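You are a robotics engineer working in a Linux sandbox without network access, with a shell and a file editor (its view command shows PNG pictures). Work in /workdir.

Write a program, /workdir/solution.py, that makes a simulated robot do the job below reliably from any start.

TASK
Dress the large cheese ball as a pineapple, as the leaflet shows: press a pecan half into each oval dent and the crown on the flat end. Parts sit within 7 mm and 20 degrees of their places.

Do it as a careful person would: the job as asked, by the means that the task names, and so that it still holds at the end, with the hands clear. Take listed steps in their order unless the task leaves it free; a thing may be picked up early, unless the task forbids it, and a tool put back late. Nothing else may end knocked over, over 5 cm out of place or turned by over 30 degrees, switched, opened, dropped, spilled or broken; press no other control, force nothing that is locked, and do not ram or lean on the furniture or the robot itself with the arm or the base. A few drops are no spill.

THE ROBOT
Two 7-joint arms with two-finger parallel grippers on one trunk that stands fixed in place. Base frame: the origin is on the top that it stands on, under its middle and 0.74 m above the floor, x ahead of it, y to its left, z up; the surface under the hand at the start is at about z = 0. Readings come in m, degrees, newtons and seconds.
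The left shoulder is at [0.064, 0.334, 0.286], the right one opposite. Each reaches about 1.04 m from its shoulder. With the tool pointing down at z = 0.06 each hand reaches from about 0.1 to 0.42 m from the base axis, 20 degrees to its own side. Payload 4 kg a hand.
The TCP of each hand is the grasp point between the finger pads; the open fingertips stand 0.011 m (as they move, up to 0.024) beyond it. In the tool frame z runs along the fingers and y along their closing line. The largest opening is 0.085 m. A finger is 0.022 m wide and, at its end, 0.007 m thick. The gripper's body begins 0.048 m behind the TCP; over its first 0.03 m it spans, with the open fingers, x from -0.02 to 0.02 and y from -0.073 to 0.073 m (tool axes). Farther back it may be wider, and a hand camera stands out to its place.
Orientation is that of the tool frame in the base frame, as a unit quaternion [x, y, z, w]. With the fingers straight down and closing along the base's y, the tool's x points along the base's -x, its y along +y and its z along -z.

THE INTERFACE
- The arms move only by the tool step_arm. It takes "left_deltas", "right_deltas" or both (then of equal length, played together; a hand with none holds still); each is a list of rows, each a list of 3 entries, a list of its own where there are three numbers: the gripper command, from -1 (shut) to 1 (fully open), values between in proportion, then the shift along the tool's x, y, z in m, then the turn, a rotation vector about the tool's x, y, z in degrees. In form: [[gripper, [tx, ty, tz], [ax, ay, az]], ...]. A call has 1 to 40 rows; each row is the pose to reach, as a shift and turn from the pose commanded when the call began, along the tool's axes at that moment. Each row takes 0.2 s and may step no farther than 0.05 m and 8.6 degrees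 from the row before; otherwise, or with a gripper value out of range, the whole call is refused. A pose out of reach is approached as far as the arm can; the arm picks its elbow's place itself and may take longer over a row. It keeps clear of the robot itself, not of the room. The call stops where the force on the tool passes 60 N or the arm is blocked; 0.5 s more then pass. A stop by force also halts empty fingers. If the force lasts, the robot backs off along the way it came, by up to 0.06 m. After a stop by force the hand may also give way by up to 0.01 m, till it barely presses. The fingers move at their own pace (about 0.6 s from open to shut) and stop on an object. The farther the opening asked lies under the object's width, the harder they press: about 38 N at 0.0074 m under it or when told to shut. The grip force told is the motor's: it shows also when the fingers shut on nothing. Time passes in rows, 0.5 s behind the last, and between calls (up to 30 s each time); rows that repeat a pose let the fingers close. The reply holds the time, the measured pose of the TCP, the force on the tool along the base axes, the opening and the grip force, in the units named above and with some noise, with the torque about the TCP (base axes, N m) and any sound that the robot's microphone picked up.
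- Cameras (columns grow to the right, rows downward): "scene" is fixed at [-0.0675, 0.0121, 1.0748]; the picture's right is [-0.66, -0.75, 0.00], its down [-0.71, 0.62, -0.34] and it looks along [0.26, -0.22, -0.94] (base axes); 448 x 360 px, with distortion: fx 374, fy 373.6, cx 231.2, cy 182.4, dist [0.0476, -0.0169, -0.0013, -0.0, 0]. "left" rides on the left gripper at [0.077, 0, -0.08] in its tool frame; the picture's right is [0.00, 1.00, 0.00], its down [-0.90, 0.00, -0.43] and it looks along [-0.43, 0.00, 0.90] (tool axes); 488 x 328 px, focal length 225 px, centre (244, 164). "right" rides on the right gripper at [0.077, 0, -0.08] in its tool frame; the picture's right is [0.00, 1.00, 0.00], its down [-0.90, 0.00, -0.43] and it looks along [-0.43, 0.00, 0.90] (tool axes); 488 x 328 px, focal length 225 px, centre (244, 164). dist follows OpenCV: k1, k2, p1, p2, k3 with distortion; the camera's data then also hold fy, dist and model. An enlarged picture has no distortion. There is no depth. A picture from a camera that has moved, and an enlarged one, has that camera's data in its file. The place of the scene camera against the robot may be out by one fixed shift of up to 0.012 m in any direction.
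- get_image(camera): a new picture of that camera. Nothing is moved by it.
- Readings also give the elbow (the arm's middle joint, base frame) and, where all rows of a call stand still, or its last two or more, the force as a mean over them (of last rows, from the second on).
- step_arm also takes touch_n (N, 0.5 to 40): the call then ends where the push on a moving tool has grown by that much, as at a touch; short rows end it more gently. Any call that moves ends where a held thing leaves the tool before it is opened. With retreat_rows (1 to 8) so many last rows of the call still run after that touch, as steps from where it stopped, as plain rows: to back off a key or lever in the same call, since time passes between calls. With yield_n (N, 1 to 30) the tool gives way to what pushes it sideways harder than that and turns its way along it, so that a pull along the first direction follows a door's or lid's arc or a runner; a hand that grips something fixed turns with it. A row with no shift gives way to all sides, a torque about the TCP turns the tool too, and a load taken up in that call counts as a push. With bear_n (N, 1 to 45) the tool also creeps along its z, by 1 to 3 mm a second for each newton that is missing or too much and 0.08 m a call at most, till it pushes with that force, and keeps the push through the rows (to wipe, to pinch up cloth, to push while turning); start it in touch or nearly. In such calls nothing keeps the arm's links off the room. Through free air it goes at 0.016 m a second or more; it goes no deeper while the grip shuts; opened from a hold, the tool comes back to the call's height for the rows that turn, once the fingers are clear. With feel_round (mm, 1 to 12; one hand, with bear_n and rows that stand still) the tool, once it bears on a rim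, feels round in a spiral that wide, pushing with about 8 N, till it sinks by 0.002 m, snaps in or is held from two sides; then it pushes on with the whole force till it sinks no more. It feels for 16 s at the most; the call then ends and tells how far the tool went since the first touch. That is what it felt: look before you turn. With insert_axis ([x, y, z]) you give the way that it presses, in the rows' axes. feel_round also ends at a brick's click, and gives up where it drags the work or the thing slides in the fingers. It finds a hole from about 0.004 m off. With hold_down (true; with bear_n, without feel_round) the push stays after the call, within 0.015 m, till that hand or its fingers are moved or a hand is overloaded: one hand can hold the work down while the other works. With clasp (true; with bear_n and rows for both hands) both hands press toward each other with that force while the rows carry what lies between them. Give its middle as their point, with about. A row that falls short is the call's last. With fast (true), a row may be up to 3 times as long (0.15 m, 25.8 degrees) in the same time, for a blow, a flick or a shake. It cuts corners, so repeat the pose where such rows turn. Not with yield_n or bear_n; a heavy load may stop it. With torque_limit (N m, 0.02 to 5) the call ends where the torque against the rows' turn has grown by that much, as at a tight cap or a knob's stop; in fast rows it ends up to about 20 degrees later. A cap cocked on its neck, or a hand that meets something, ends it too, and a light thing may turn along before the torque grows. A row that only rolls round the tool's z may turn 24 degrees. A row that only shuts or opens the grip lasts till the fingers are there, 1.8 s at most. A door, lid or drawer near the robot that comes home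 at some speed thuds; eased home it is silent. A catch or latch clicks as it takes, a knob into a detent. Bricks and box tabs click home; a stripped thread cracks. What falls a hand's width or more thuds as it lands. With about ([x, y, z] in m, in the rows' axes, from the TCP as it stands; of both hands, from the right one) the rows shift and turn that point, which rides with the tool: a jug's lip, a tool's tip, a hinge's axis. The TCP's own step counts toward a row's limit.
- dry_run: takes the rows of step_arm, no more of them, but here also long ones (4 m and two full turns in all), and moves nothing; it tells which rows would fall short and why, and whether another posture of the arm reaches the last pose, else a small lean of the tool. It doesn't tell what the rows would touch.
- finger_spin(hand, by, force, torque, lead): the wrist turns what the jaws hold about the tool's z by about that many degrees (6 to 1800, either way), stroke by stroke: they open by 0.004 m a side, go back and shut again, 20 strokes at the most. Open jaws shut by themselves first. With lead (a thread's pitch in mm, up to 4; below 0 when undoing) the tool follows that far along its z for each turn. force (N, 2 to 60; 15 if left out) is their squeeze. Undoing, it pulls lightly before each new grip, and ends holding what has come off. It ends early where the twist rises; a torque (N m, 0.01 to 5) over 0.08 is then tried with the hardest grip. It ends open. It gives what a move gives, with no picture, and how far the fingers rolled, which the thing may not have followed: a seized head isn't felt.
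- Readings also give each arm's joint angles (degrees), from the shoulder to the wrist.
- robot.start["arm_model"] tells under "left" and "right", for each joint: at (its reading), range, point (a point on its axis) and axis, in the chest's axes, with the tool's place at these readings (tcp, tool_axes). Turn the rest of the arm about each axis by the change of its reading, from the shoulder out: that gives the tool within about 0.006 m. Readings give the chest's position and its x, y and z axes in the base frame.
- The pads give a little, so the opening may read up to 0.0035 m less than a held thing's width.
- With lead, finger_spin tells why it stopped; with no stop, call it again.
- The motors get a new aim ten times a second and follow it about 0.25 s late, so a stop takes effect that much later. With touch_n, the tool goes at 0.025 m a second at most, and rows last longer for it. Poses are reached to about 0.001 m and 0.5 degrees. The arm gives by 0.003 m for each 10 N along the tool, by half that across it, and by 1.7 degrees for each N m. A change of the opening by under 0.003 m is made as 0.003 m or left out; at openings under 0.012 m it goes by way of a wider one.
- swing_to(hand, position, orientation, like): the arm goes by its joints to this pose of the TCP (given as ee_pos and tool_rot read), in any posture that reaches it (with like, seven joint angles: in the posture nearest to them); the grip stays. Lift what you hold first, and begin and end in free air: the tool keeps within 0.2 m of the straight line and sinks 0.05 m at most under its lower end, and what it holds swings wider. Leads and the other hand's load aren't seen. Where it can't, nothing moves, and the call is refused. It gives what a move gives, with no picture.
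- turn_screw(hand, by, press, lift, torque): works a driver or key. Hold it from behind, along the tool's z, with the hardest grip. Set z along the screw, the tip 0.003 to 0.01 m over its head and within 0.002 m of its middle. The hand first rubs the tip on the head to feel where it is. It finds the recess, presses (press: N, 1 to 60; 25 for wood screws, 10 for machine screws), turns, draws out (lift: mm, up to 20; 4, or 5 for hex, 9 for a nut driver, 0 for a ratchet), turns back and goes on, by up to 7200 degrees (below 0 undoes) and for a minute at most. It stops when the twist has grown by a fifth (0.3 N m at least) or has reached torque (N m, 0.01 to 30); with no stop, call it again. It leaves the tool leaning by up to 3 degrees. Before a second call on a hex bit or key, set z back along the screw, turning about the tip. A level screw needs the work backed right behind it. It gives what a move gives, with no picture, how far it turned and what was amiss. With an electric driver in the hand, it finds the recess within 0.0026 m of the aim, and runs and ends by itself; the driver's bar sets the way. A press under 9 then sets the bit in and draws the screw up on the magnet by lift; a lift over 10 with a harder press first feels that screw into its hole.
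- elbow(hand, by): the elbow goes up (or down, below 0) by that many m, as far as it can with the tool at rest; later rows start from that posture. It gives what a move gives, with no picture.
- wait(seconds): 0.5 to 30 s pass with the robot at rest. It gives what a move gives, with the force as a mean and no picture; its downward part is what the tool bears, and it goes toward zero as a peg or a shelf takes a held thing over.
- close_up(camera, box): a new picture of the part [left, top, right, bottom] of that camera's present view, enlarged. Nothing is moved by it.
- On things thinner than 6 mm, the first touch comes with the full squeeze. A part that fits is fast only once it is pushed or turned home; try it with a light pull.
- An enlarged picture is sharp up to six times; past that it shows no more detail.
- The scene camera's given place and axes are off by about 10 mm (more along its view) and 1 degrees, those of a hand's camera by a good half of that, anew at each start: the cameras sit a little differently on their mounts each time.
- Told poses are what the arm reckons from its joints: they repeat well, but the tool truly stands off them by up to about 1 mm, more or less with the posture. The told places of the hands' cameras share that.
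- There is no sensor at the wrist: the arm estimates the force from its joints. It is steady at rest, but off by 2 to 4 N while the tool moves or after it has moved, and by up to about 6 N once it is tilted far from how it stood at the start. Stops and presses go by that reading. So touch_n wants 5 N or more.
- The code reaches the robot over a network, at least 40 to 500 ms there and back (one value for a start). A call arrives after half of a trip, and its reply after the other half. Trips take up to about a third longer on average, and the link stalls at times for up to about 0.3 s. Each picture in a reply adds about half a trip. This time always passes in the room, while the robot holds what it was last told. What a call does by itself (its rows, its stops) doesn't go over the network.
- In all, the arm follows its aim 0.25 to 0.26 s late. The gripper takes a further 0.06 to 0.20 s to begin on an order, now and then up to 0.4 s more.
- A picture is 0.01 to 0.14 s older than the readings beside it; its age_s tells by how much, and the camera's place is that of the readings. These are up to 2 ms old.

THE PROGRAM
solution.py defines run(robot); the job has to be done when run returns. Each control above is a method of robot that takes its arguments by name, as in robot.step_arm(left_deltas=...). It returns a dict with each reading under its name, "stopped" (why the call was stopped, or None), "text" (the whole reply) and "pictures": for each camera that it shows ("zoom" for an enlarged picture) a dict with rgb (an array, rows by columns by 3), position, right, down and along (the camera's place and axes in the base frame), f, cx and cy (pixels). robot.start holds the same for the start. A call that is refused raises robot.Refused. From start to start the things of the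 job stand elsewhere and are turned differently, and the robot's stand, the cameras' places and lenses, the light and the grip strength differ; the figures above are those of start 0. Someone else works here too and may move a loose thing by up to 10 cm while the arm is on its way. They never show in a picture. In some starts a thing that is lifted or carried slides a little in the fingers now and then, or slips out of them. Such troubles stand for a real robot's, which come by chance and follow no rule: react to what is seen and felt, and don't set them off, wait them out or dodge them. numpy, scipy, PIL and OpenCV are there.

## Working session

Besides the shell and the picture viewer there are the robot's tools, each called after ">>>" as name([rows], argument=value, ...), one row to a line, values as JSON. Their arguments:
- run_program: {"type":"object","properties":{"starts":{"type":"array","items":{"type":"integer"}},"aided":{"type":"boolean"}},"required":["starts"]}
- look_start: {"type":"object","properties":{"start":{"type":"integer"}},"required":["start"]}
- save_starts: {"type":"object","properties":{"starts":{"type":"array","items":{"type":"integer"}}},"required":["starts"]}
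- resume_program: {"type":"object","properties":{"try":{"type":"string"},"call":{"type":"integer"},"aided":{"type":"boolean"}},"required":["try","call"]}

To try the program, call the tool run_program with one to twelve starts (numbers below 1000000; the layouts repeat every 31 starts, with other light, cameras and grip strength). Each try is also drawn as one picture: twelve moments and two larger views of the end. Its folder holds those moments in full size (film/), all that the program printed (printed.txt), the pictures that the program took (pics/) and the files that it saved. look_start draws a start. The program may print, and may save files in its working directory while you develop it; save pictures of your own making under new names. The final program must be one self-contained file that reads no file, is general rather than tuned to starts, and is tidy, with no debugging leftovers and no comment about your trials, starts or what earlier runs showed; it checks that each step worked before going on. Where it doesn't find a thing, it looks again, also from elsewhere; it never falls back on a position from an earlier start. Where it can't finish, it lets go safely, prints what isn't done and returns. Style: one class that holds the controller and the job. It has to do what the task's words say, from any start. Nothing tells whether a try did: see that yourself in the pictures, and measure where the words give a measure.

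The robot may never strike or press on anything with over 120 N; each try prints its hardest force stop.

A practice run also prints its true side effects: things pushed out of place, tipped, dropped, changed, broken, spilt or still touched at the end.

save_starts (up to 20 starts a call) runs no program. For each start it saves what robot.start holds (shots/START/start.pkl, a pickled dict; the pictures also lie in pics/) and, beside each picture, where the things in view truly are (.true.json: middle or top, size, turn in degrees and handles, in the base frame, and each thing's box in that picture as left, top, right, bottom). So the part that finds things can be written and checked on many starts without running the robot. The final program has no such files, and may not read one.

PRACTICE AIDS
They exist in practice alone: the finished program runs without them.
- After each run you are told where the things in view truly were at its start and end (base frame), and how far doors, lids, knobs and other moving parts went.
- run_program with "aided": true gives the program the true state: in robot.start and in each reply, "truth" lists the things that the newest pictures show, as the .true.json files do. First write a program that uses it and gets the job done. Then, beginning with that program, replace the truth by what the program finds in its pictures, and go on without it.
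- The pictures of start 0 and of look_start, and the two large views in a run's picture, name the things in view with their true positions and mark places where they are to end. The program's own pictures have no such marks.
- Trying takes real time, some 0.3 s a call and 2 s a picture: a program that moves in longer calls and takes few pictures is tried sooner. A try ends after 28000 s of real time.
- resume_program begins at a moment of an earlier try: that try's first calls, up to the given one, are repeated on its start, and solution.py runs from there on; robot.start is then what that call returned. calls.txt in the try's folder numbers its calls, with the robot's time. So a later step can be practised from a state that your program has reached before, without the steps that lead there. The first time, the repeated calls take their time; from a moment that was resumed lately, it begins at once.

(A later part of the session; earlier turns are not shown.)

```bash
cd /workdir; wc -l src/*.py; cat src/50_job.py
```

```text
   103 src/00_head.py
    29 src/05_init.py
   505 src/10_motion.py
   125 src/20_views.py
   211 src/25_scene.py
    90 src/28_table.py
   182 src/30_pecans.py
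   226 src/40_handling.py
   468 src/50_job.py
     4 src/90_run.py
  1943 total

    # ------------------------------------------------------------------ the pecans

    def seating_plan(self, hand, index):
        """A plan to hold a pecan into a dent; the fingers lean off its normal only where the arm needs that."""
        place, axes = self.pecan_place(index)
        if index in STEEP:  # a little downhill, so that the upper finger keeps off the next row
            place = place - np.copysign(0.0015, axes[2, 1]) * axes[:, 1]
        leans = [(cost, self.turn("xy", lean)) for cost, *lean in LEANS]
        plans = []
        for cost, leaning in [(0, self.held["grip"]["leaning"])] if self.held else leans:
            if any(plan["awkward"] < cost for plan in plans):
                break
            for grip in self.plain_grips(leaning):
                tool = self.placed((place, axes), grip["pose"])
                above = self.backed(tool, 0.018)
                plan = self.plan(hand, [(self.backed(tool, 0.028)[0] + 0.026 * UP, tool[1]), above, tool], 0.022)
                if plan:
                    awkward = cost + 150 * max(0, 0.016 - plan["gap"])
                    plans.append(dict(plan, leaning=leaning, awkward=awkward, cost=plan["cost"] + 2 * awkward))
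        return self.cheapest(plans)

    def seating_plans(self, index):
        """The plans of the hands that are about equally fit for this dent."""
        plans = [plan for plan in (self.seating_plan(hand, index) for hand in self.hands) if plan]
        if not plans:
            raise Setback("the dent is out of reach")
        return [plan for plan in plans if plan["awkward"] < min(other["awkward"] for other in plans) + 0.7]

    def seating_grips(self, plans, gaps=(0.006,)):
        return [dict(grip, hand=plan["hand"], later=3 * plan["awkward"])
                for plan in plans for grip in self.plain_grips(plan["leaning"], gaps)]

    def look_at_flank(self, side):
        """Take note of the ball's left (1), top (0) or right (-1); gives the hand that looks, or None."""
        place, axes = self.on_ball((-45, 30 * side, 50, 0, -25 * side))
        hand = self.look_at(place, 0.2, self.hands, normal=axes[:, 2], lean=24)
        if hand:
            self.take_note(self.photo(hand))
        return hand

    def choose_pecan(self, index, hands):
        """The loose pecan to try next: one that blocks the dent, then fallen ones, then those far from the platter."""
        def order(pecan):
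            if self.to_platter_rim(pecan) < 0:
                off = [np.linalg.norm(pecan - self.pecan_place(dent)[0]) for dent in range(len(DENTS))]
                waiting = min(off) < 0.008 and np.argmin(off) != index
                return self.tries_at(pecan) + (2 if waiting else -5 if off[index] < 0.024 else -2)
            reaching = [hand for hand in hands if np.linalg.norm(pecan - self.chain[hand]["point"][1]) < 0.7]
            return (self.tries_at(pecan) + 0.7 * (not reaching) + 0.15 * (self.active not in reaching)
                    - 0.5 * np.linalg.norm(pecan - self.platter[0]))

        def fewest_tries():
            return min(map(self.tries_at, self.pecans), default=4)

        for side in (1, -1):
            if self.filled and not self.pecans:
                self.look_at_flank(side)
        patience = 2 if len(self.pecans) + len(self.filled) >= len(DENTS) else 0
        while fewest_tries() > patience and self.look_further():
            pass
        if fewest_tries() in (4, 9):
            self.ground[:] = UNSEEN
            while fewest_tries() > 2 and self.look_further(0.28):
                pass
        if not self.pecans:
            raise Setback("no loose pecan is seen")
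        return min(self.pecans, key=order)

    def drag_pecan(self, pecan):
        """Draw a pecan along the foot of the ball with the shut fingertips, away from what lies against it."""
        place, axes = pecan["pose"]
        out = self.unit(self.outward(place) * [1, 1, 0])

        def hindrance(way):
            ahead = place + np.linspace(0.018, 0.04, 12)[:, None] * way
            nuts = np.mean([self.sample(view, view["kinds"], ahead) == NUT for view in pecan["views"]])
            widening = way @ (place - self.platter[0] - self.platter[1] @ BALL_CENTRE)
            return nuts - 2 * widening + self.random.uniform(0, 0.1 * self.tries_at(place))

        way = min(np.cross(UP, out), np.cross(out, UP), key=hindrance)
        start = place + self.reach(PECAN, UP @ axes) * UP + max(0, 0.0165 - self.to_ball(place)) * out
        end = start + 0.025 * way
        end += max(-0.004, self.to_ball(start) - self.to_ball(end)) * out
        plans = []
        for hand, side, lean in product(self.hands, (1, -1), (0, 0.25)):
            pointing = -self.unit(UP + lean * out)
            tool = np.c_[np.cross(side * way, pointing), side * way, pointing]
            first, last = (self.backed((point, tool), self.tip_reach(0)) for point in (start, end))
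            plans.append(self.plan(hand, self.way_to(first) + self.way_to(last)[::-1], 0))
        plan = self.cheapest(plans)
        if not plan:
            raise Setback("the pecan is out of reach")
        hand, (_, above, first, _, *away) = plan["hand"], plan["poses"]
        self.set_opening(hand, 0)
        self.go(plan)
        self.glide(hand, above)
        self.press(hand, first, UP, PECAN_STEPS, 3, 0.002)
        self.glide(hand, (self.aim[hand][0] + end - start, first[1]), step=0.003, within=0.012)
        self.withdraw(hand, *away)
        self.set_opening(hand, 0.03)
        self.forget_pecan(place)
        self.pecans.append(place + end - start)

    def free_pecan(self, pecan):
        """Make room for the fingers at a pecan that no grip fits."""
        place = pecan["pose"][0]
        fallen = self.to_platter_rim(place) < 0 and not self.lies_on_ball(place)
        if self.to_crown(place + 0.05 * UP) < 0.1 and self.tries_at(place) > 3 * self.crowned + fallen:
            self.crowned = False
            self.shift_crown(self.measure_crown(), self.crowning_ways())
        elif fallen:
            self.drag_pecan(pecan)
        else:
            raise Setback("no grip fits the pecan")

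    def shift_pecan(self, pecan, plans):
        """Turn a pecan over, or lay it flat where it can be taken for one of these seating plans."""
        pose = pecan["pose"]
        upside_down = pose[1][2, 2] < 0
        if abs(pose[1][2, 1]) > 0.85:
            plan = self.taking_plan(pecan, self.edge_grips(pose))
        else:
            plan = upside_down and pecan["flat"] and self.taking_plan(pecan, self.flipping_grips())
        side = FLIP if upside_down and not plan else np.eye(3)
        plan = plan or self.taking_plan(pecan, self.shifting_grips(pose))
        if not plan:
            return self.free_pecan(pecan)
        self.take(plan, pecan)
        grips = self.flipping_grips() if side is FLIP else self.seating_grips(plans)
        self.put_down(lambda spot: self.taking_plan({"solid": PECAN, "pose": self.placed(spot, (0.0045 * UP, side))},
                                                    grips))

    def pecan_place(self, index):
        return self.backed(self.on_ball(DENTS[index]), -0.0045)

    def is_seated(self, pose, index):
        """Whether a pecan at this pose lies well within what is allowed."""
        place, axes = self.pecan_place(index)
        turned = min(self.twist(pose[1], axes @ self.turn("z", yaw)) for yaw in (0, 180))
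        return np.linalg.norm(pose[0] - place) < 0.0052 and turned < 13

    def press_home(self, plan, index, pecan):
        """From hovering, press on the pecan in a dent with the shut fingertips, and check that it stays."""
        hand, (hover, _, (_, axes)) = plan["hand"], plan["poses"]
        normal = self.on_ball(DENTS[index])[1][:, 2]
        top = pecan[0] + 0.0045 * normal - self.tip_reach(0) * axes[:, 2], axes
        self.set_opening(hand, 0)
        height = self.press(hand, top, normal, PECAN_STEPS[1:], 4, 0.0025)
        self.glide(hand, (self.aim[hand][0] + 0.008 * normal, axes), step=0.002, rest=0, within=0.012)
        self.withdraw(hand, hover)
        self.set_opening(hand, 0.03)
        if height is None or height > PROUD or not self.pecan_in(hand, index):
            raise Setback("the pecan is not home in its dent")
        self.filled.add(index)
        self.forget_pecan(pecan[0])

    def pecan_in(self, hand, index):
        """The pose of the pecan that the hand's camera sees well seated in a dent, dome up, or None."""
        dent, place = self.on_ball(DENTS[index]), self.pecan_place(index)
        sighting = self.sight(self.photo(hand, place[0], 0.028), PECAN, place[0], 0.012)
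        if not sighting or not sighting["grooved"]:
            return None
        pose, misfit = self.fit_solid(PECAN, [sighting], place, dent, True)
        return pose if misfit < 0.9 and self.is_seated(pose, index) else None

    def hover_at_ball(self, planner):
        """Go to the first pose of a plan; if the platter has moved, measure it and plan anew. Gives plan and view."""
        for again in (False, True):
            plan = planner()
            if not plan:
                raise Setback("that place on the ball is out of reach")
            self.go(plan)
            view = self.photo(plan["hand"])
            if again or self.platter_stands(view):
                return plan, view
            self.locate_platter()

    def dent_is_free(self, view, index):
        """Whether no pecan shows in the part of a dent that the held one does not hide."""
        (middle, axes), eye = self.on_ball(DENTS[index]), self.eye(view)[0]
        floor = middle + np.mgrid[-12:13:3, -12:13:3, 4:5].reshape(3, -1).T @ axes.T / 1000
        held = self.backed(self.pose(view["camera"]), -0.021)[0]
        floor = floor[np.linalg.norm(np.cross(self.unit(floor - eye), held - eye), axis=1) > 0.018]
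        return (self.sample(view, view["kinds"], floor) == NUT).sum() < 4

    def blocked(self, index):
        """The setback at a dent in which something lies: that is to be looked at once the hand is empty."""
        self.held["tries"] = 0
        self.pecans.append(self.pecan_place(index)[0])
        return Setback("something lies in the dent")

    def pecan_between_fingers(self, hand, index):
        """Where the pecan at a dent shows, in the dent's frame."""
        place, axes = self.pecan_place(index)
        sighting = self.sight(self.photo(hand, place, 0.028), PECAN, place, 0.012)
        if not sighting:
            raise Setback("no pecan shows between the fingers")
        eye, ray = (sighting["eye"] - place) @ axes, sighting["ray"] @ axes
        return eye - ray * eye[2] / ray[2]

    def lay_in(self, hand, index, tool, force):
        """Press the held pecan into its dent and open the fingers a little; tells whether it stays there.

        If it does not stick it slides onto the lower finger; then it is gripped again.
        """
        axes, held = self.on_ball(DENTS[index])[1], self.held
        if (self.press(hand, tool, axes[:, 2], PECAN_STEPS, force, 0.0008 + 0.0003 * force) or 0) > PROUD:
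            raise self.blocked(index)
        touching, before = self.pose(hand)[0], self.pecan_between_fingers(hand, index)
        self.held = None
        self.glide(hand, opening=self.state[hand + "_grip_width"] + 0.004, rest=8, within=0.012)
        along, across, _ = self.pecan_between_fingers(hand, index) - before
        if index in STEEP and 0.0004 < -across * np.sign(axes[2, 1]) < 0.0009:  # it may lean on the lower finger
            self.glide(hand, (self.aim[hand][0] + np.copysign(0.001, across) * axes[:, 1], tool[1]), rest=4,
                       within=0.012)
            along, across, _ = self.pecan_between_fingers(hand, index) - before
        if abs(across) < 0.0009 and abs(along) < 0.002:
            return True
        self.glide(hand, (touching - 0.0003 * axes[:, 2], tool[1]), rest=2, within=0.012)
        self.grasp(hand, held["grip"])
        self.held = held
        self.glide(hand, (tool[0] + PECAN_STEPS[0] * axes[:, 2], tool[1]), step=0.003, rest=0, within=0.012)
        return False

    def seat_pecan(self, index):
        """Lay the held pecan into its dent, let go and press it home."""
        hand = self.held["hand"]
        plan, view = self.hover_at_ball(lambda: self.seating_plan(hand, index))
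        if not self.dent_is_free(view, index):
            raise self.blocked(index)
        hover, above, tool = plan["poses"]
        self.touched = True
        self.glide(hand, above, rest=0, within=0.012)
        if not any(self.lay_in(hand, index, tool, force) for force in (2.5, 2.5, 2)):
            self.held["tries"] = 0
            raise Setback("the pecan does not stick")
        self.glide(hand, self.backed(self.aim[hand], 0.009), step=0.003, rest=0, within=0.012)
        self.withdraw(hand, above, hover)
        pecan = self.pecan_in(hand, index)
        if not pecan:
            raise Setback("the pecan does not lie well in its dent")
        self.press_home(plan, index, pecan)

    def fill_dent(self, index):
        """One try to fill a dent; it may end with a pecan only brought into a better place."""
        if self.holds(PECAN):
            return self.seat_pecan(index)
        plans = self.seating_plans(index)
        self.tried.append(self.choose_pecan(index, [plan["hand"] for plan in plans]))
        pecan = self.inspect(PECAN, self.tried[-1])
        place = self.tried[-1] = pecan["pose"][0]
        if any(self.is_seated(pecan["pose"], other) for other in self.filled):
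            return self.forget_pecan(place)
        if self.is_seated(pecan["pose"], index):
            plan = self.cheapest(plans)
            self.go(plan)
            return self.press_home(plan, index, pecan["pose"])
        ready = pecan["flat"] and pecan["pose"][1][2, 2] > 0
        plan = ready and self.taking_plan(pecan, self.seating_grips(plans, (0.006, 0.0035, 0.002)))
        if plan:
            self.take(plan, pecan, for_ball=True)
            self.seat_pecan(index)
        elif (not ready or self.to_platter_rim(place) < 0 or self.tries_at(place) > 1
              or all(map(self.tries_at, self.pecans))):
            self.shift_pecan(pecan, plans)

    def firm_up(self, index):
        """Press a seated pecan once more, since the fingers may have loosened it while laying its neighbours."""
        self.holds(None)
        hand = min(self.seating_plans(index), key=lambda plan: plan["cost"] + 3 * (plan["hand"] != self.active))["hand"]
        self.set_opening(hand, 0.03)
        plan, _ = self.hover_at_ball(lambda: self.seating_plan(hand, index))
        pecan = self.pecan_in(hand, index)
        self.filled.discard(index)
        if not pecan:
            raise Setback("a pecan has left its place")
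        self.press_home(plan, index, pecan)

    def look_over(self):
        """Look at the seated pecans from both sides and from above, and go to those that seem out of place."""
        self.holds(None)
        doubtful = set(self.filled)
        for side in (1, 0, -1):
            hand = self.look_at_flank(side)
            doubtful -= {index for index in doubtful
                         if hand and np.sign(DENTS[index][1]) == side and self.pecan_in(hand, index)}
        for index in sorted(doubtful):
            self.attempt(self.firm_up, index)
        return not doubtful

    # ------------------------------------------------------------------ the crown

    def crowning_plan(self, hand, slant, roll):
        """A plan to hold the crown onto the flat end in this grip, and to draw the open fingers back."""
        seat, plans = self.on_ball(SEAT), []
        normal = seat[1][:, 2]
        for side in (180, 165, 195, 150, 210, 130, 230):
            tool = _, axes = self.placed(self.backed(seat, -0.059), self.crown_grip(roll, slant, side))
            before = tool[0] + 0.015 * normal, axes
            poses = [(before[0] + 0.02 * normal + 0.03 * UP, axes), before, tool, before, self.backed(before, 0.065)]
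            plan = self.over_platter(self.finger_room(tool, 2 * TUFT_RADIUS, 0.008)) and self.plan(hand, poses, 0.07)
            if plan:
                plans.append(dict(plan, cost=plan["cost"] + abs(side - 180) / 50))
        return self.cheapest(plans)

    def crowning_ways(self):
        """What crowning costs for each hand, slant and roll in which it can be done."""
        plans = {way: self.crowning_plan(*way) for way in product(self.hands, SLANTS, (0, 180))}
        return {way: 0.5 * plan["cost"] for way, plan in plans.items() if plan}

    def crown_taking_plan(self, crown, ways):
        """A plan to take the crown for one of these ways; lightly, since it sticks best where it can align itself."""
        return self.taking_plan(crown, [dict(grip, hand=hand, later=ways[hand, slant, roll], squeeze=LIGHT)
                                        for grip in self.crown_grips(crown["pose"]) for hand, slant, roll in ways
                                        if (slant, roll) == (grip["slant"], grip["roll"])])

    def shift_crown(self, crown, ways):
        """Bring the crown to a free spot from which it can be taken to the ball in one of these ways."""
        plan = self.taking_plan(crown, self.crown_grips(crown["pose"]))
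        if not plan:
            raise Setback("no grip fits the crown")
        self.take(plan, crown)
        resting = (0.06 * UP, np.eye(3)) if plan["grip"]["slant"] <= 60 else (TUFT_RADIUS * UP, crown["pose"][1])
        self.put_down(lambda spot: all(np.linalg.norm(spot[0] - pecan) > 0.12 for pecan in self.pecans)
                      and self.crown_taking_plan({"solid": CROWN, "pose": self.placed(spot, resting)}, ways))
        self.crown_shifts += 1

    def measure_crown(self):
        """Inspect the crown, after a search if its place is not known."""
        for distance in (0.42, 0.34):
            if self.crown is None:
                self.note_crown(self.photo("scene"))
            while self.crown is None and self.look_further(distance):
                pass
            if self.crown:
                crown = self.inspect(CROWN, self.crown[0])
                self.crown = crown["pose"]
                return crown
            self.ground[:] = UNSEEN
        raise Setback("the crown is not seen")

    def crown_error(self):
        """How far the crown is from the middle of the flat end; infinite unless it stands on that."""
        seat = self.on_ball(SEAT)
        offset = (self.backed(self.crown, 0.012)[0] - seat[0]) @ seat[1]
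        on_seat = abs(offset[2] - 0.047) < 0.008 and self.angle(self.crown[1][:, 2], seat[1][:, 2]) < 15
        return np.linalg.norm(offset[:2]) if on_seat else np.inf

    def press_crown(self):
        """Press the held crown onto the flat end, and keep pushing while the fingers open."""
        hand, grip = self.held["hand"], self.held["grip"]
        plan, _ = self.hover_at_ball(lambda: self.crowning_plan(hand, grip["slant"], grip["roll"]))
        _, before, tool, _, clear = plan["poses"]
        seat = self.on_ball(SEAT)
        normal = seat[1][:, 2]
        self.touched, self.crown_shifts = True, 0
        self.glide(hand, before)
        self.press(hand, tool, normal, CROWN_STEPS, 3)
        self.held, self.crown = None, (seat[0] + 0.059 * normal, seat[1])
        further = self.aim[hand][0] - 0.001 * normal, tool[1]
        self.glide(hand, further, opening=0.07, step=0.001, rest=3, within=0.012)
        self.glide(hand, before, step=0.003, within=0.012)
        self.withdraw(hand, clear)

    def put_on_crown(self, tries):
        """One try to put the crown on; it counts once the crown is seen to stay there.

        A crown that has fallen or sits askew is first stood on the table, where it can be measured and gripped well.
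        """
        if self.holds(CROWN):
            return self.press_crown()
        crown, allowed = self.measure_crown(), min(0.005 + 0.0002 * tries, 0.006)
        if self.crown_error() < 0.015:
            self.locate_platter()
            self.crown = crown["pose"]
        if self.crown_error() <= allowed:
            self.crowned = True
            return
        ways = self.crowning_ways()
        plan = (crown["flat"] or self.crown_shifts > 1) and self.crown_taking_plan(crown, ways)
        if plan:
            self.take(plan, crown, for_ball=True)
            self.press_crown()
        else:
            self.shift_crown(crown, ways)

    # ------------------------------------------------------------------ the job

    def has_time(self):
        return self.state["t"] < self.deadline

    def get_bearings(self):
        views = [self.as_view(camera, picture) for camera, picture in self.robot.start["pictures"].items()]
        self.find_leaflet(views)
        self.find_platter(views)
        for view in views:
            if view["camera"] in HANDS:
                self.take_note(view)
            self.note_crown(view)
        while self.crown is None and self.look_further(0.42):
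            pass

    def recover(self):
        """After a setback: get clear of the work and, if the hand was at the platter, look that over."""
        hand = self.active
        pose = self.aim[hand] = self.pose(hand)
        if self.to_low_things(self.backed(pose, -0.02)[0]) < 0.025:
            if not self.held and self.is_holding(hand):
                self.set_opening(hand, min(self.state[hand + "_grip_width"] + 0.007, FULL_OPENING))
            self.withdraw(hand, *self.way_to(pose)[1::-1])
        if self.calibrated and self.to_platter_rim(pose[0]) < 0.04 and self.has_time():
            self.locate_platter()

    def attempt(self, step, *arguments):
        """Run a step and give its result; after a setback, make ready for the next one."""
        for action in (lambda: step(*arguments), self.recover, self.recover, self.recover):
            try:
                return action()
            except (Setback, ValueError, self.robot.Refused) as setback:
                print(f"Setback: {setback}.")

    def fill_dents(self):
        for index in range(len(DENTS)):
            for _ in range(15):
                if index not in self.filled and self.has_time():
                    self.attempt(self.fill_dent, index)

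    def firm_all(self):
        self.touched = False
        for index in sorted(self.filled):
            self.attempt(self.firm_up, index)

    def crown_ball(self):
        self.crowned, self.deadline = False, self.state["t"] + TIME_FOR_CROWN
        for tries in range(20):
            if not self.crowned and self.has_time():
                self.attempt(self.put_on_crown, tries)
        self.deadline = self.state["t"] + TIME_FOR_REPAIRS

    def finish(self):
        """Empty the hand, take it away and tell what is not done."""
        for _ in range(3):
            self.attempt(self.holds, None)
        self.attempt(self.park, self.active)
        empty = [index + 1 for index in range(len(DENTS)) if index not in self.filled]
        if empty:
            print(f"Not done: no pecan sits in dents {empty}.")
        if not self.crowned:
            print("Not done: the crown does not sit on the flat end.")

    def dress(self):
        self.get_bearings()
        for _ in range(3):
            if not self.calibrated or len(self.hands) < 2:
                self.attempt(self.calibrate)
        self.fill_dents()
        self.firm_all()
        for _ in range(7):
            self.fill_dents()
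            self.crown_ball()
            if self.touched:
                self.firm_all()
            elif self.attempt(self.look_over) and self.crowned and len(self.filled) == len(DENTS):
                break
            if self.state["t"] > TIME_FOR_JOB:
                break
        self.finish()
```

```bash
cd /workdir; cat src/00_head.py src/05_init.py src/90_run.py
```

```text
"""Dress the cheese ball as a pineapple: 14 pecan halves, row by row, then the crown.

Lengths are in metres. A pose is a pair (position, rotation matrix) in the base frame.
"""
from itertools import product

import cv2
import numpy as np
from scipy.ndimage import binary_fill_holes, distance_transform_edt, gaussian_filter, map_coordinates
from scipy.optimize import least_squares
from scipy.spatial.transform import Rotation

HANDS = ("left", "right")
OTHER = {"left": "right", "right": "left"}
UP = np.array([0.0, 0.0, 1.0])
DOWN = np.diag([-1.0, 1.0, -1.0])  # fingers straight down, closing along y

# The hand.
FULL_OPENING = 0.085
CAMERA_AT = np.array([0.077, 0.0, -0.08])
CAMERA_AXES = Rotation.from_matrix(np.array([[0, 1, 0], [-0.9, 0, -0.43], [-0.43, 0, 0.9]]).T).as_matrix()
AIM_OFF_FINGERS = 11  # degrees from the tool's z to the middle of the part of the picture that the fingers leave free
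HAND_SPHERES = np.array([  # x, y, z, radius in the tool frame
    [0, 0, -0.078, 0.034], [0, 0.046, -0.088, 0.025], [0, -0.046, -0.088, 0.025],
    [0, 0, -0.128, 0.041], [0, 0, -0.165, 0.040], [0, 0, -0.205, 0.040], [0, 0, -0.250, 0.042],
    [0.080, 0, -0.104, 0.026], [-0.041, 0, -0.113, 0.024],
    [0.055, 0.024, -0.164, 0.028], [0.055, -0.024, -0.164, 0.028]])
PARKING = {75: 0, 105: 0.75, 45: 1.5, 135: 3, 10: 4.5, -25: 6}  # its bearings from its shoulder, with their cost

# The mast of the robot's head, as capsules: one end, other end, radius.
MAST = [((0, 0, 0), (0, 0, 0.05), 0.054), ((-0.125, 0, 0.103), (0.075, 0, 0.103), 0.031),
        ((0, 0, 0.11), (-0.16, 0, 0.80), 0.024), ((-0.16, -0.05, 0.95), (-0.16, 0.05, 0.95), 0.16)]

# The ball in the platter's frame (x towards the flat end), in the leaflet's order.
# Each dent: x, y, z in mm, then pitch and roll of its floor in degrees.
DENTS = [(-25.6, 0, 56.6, 1.6, 0), (-67.6, 0, 54.3, -8.7, 0),
         (16.4, 0, 51.8, 12.2, 0), (-109.7, 0, 43.4, -23.0, 0),
         (-46.6, 25.8, 52.8, -3.6, -17.0), (-46.6, -25.8, 52.8, -3.6, 17.0),
         (-4.6, 25.8, 51.5, 7.1, -17.2), (-4.6, -25.8, 51.5, 7.1, 17.2),
         (-88.5, 25.7, 46.2, -15.6, -19.5), (-88.5, -25.7, 46.2, -15.6, 19.5),
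         (-25.6, 48.5, 42.6, 1.9, -36.3), (-25.6, -48.5, 42.6, 1.9, 36.3),
         (-67.4, 48.6, 39.6, -9.8, -38.8), (-67.4, -48.6, 39.6, -9.8, 38.8)]
STEEP = range(10, 14)  # a pecan slides out of these dents unless it sticks
DENT_RADII = (0.0165, 0.0100)
SEAT = (60.2, 0, 26.7, 60.0, 0)  # the round mark on the flat end
BALL_TOP = (-37, 0, 56.6, 0, 0)
BALL_CENTRE = np.array([-0.032, 0.0, 0.012])
BALL_RADII = np.array([0.107, 0.068, 0.046])
PLATTER_RADII = np.array([0.18, 0.10])
# From the platter's rim outwards, and how low the fingers may go there.
PLATTER_PROFILE = (-0.02, -0.012, -0.004, 0.002, 0.003), (0.009, 0.0113, 0.0148, 0.0148, -0.0015)
BOARD_HEIGHT = 0.008

# Solids with oval sections: both radii, then rows of height and share of the radii.
# A pecan half has x along it and z out of its grooved dome.
PECAN = ((0.0153, 0.00905),
         np.array([[-0.0045, 0.96], [-0.002, 1], [0, 1], [0.0015, 0.96], [0.003, 0.79], [0.0045, 0.5]]))
# The crown without the tips of its leaves, from the middle of the tuft by which it is held.
CROWN = ((0.019, 0.019), np.array([[-0.06, 0.72], [-0.005, 1.15], [0.026, 0.6]]))
TUFT_RADIUS = 0.027
SLANTS = {0: 0, 15: 0.3, 30: 0.6, 45: 1, 60: 1.2, 75: 2, 90: 2.4, 102: 3}  # of the fingers to its axis, with their cost
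CROWN_STEPS = np.r_[0.009, 0.006, 0.004, 0.003, np.arange(0.0024, -0.009, -0.0006)]
TIP_LIFT = 0.0032  # the fingertips stay this far above the base of a pecan that they hold
PECAN_STEPS = np.r_[0.007, 0.005, 0.0035, np.arange(0.0022, -0.004, -0.0007)]
PROUD = 0.0045  # a pecan that is felt this far above its place lies on something
# Degrees by which the fingers may lean off a dent's normal, across and along it, with their cost.
LEANS = sorted((0.04 * across ** 2 + 0.1 * abs(along), across, along) for along in (0, 6, -6, 12, -12)
               for across in (0, 3, -3, 5, -5, 7, -7, 10, -10, 14, -14))
PITCHES = (0, 6, -6, 12, -12, 18, -18, 30, -30, 45, -45)  # by which they may lean to shift a pecan
FIRM, LIGHT = 0.0046, 0.0028  # how far under a thing's width the fingers are told to close
SPLAY = 0.002  # the fingertips stand about this much wider than the opening reads
FLIP = np.diag([1.0, -1.0, -1.0])

# The leaflet leans back from its front edge, at the far side of the table.
LEAFLET_WIDTH = 0.42
LEAFLET_LENGTH = 0.30
LEAFLET_LEAN = np.radians(28.3)
TABLE = np.array([[-0.64, -0.62], [0.19, 0.62]])  # two corners, in the leaflet's frame
FREE_ROOM = np.array([[-0.73, -0.69], [0.21, 0.95]])  # walls and furniture may stand beyond this
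# Its three dark drawings of the platter: place across and up the sheet, both radii, slant in degrees.
LEAFLET_DRAWINGS = [(-0.1265, 0.0615, 0.069, 0.039, 0), (0.0255, 0.0685, 0.069, 0.029, 13),
                    (0.1515, 0.190, 0.045, 0.019, 14)]

# The map of the table.
CELL = 0.01
GRID = np.moveaxis(np.mgrid[-0.3:1.0:CELL, -1.0:1.0:CELL, 0:1], 0, -1)[:, :, 0]

# Seconds after which the robot gives up.
TIME_FOR_PECANS = 3000
TIME_FOR_CROWN = 800
TIME_FOR_REPAIRS = 800
TIME_FOR_JOB = 5000

# What a pixel can show.
UNSEEN, ELSE, WOOD, WHITE, BLUE, CHEESE, NUT, GREEN = range(8)


class Setback(Exception):
    """A step could not be done as planned."""


class PineappleDresser:
    """Controls both arms and does the job."""

    def __init__(self, robot):
        self.robot = robot
        self.state = robot.start
        self.random = np.random.default_rng(1)
        self.chain = {hand: self.read_chain(hand) for hand in HANDS}
        self.aim = {hand: self.pose(hand) for hand in HANDS}
        self.opening = {hand: FULL_OPENING for hand in HANDS}
        self.mount_error = {camera: np.zeros(6) for camera in HANDS + ("scene",)}
        self.wood = {}  # each camera's colour of the table, as its white balance
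        self.calibrated = False
        self.hands = HANDS  # those whose cameras can be trusted
        self.active = "left"  # the hand that is not parked
        self.held = None  # what the active hand holds, in which grip, and how often it may still go to the ball
        self.refused = []  # postures that a swing could not pass
        self.leaflet = None  # pose of the middle of its front edge, x towards the wall
        self.platter = None  # pose of its middle on the table
        self.crown = None  # pose of the crown, unless it is held or lost
        self.pecans = []  # where loose pecans were last seen
        self.tried = []  # where a thing was to be taken or put down
        self.dropped = None  # where a thing last slipped out of the fingers
        self.ground = np.full(GRID.shape[:2], UNSEEN)  # what each cell of the table showed
        self.bare = np.zeros(GRID.shape[:2])  # how far round each cell the table is bare
        self.filled = set()  # the dents that hold a pecan
        self.crowned = False
        self.crown_shifts = 0  # how often the crown was put on the table since it was last pressed on
        self.touched = False  # whether a part was put on since the pecans were last firmed up
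        self.deadline = TIME_FOR_PECANS



def run(robot):
    PineappleDresser(robot).dress()
```

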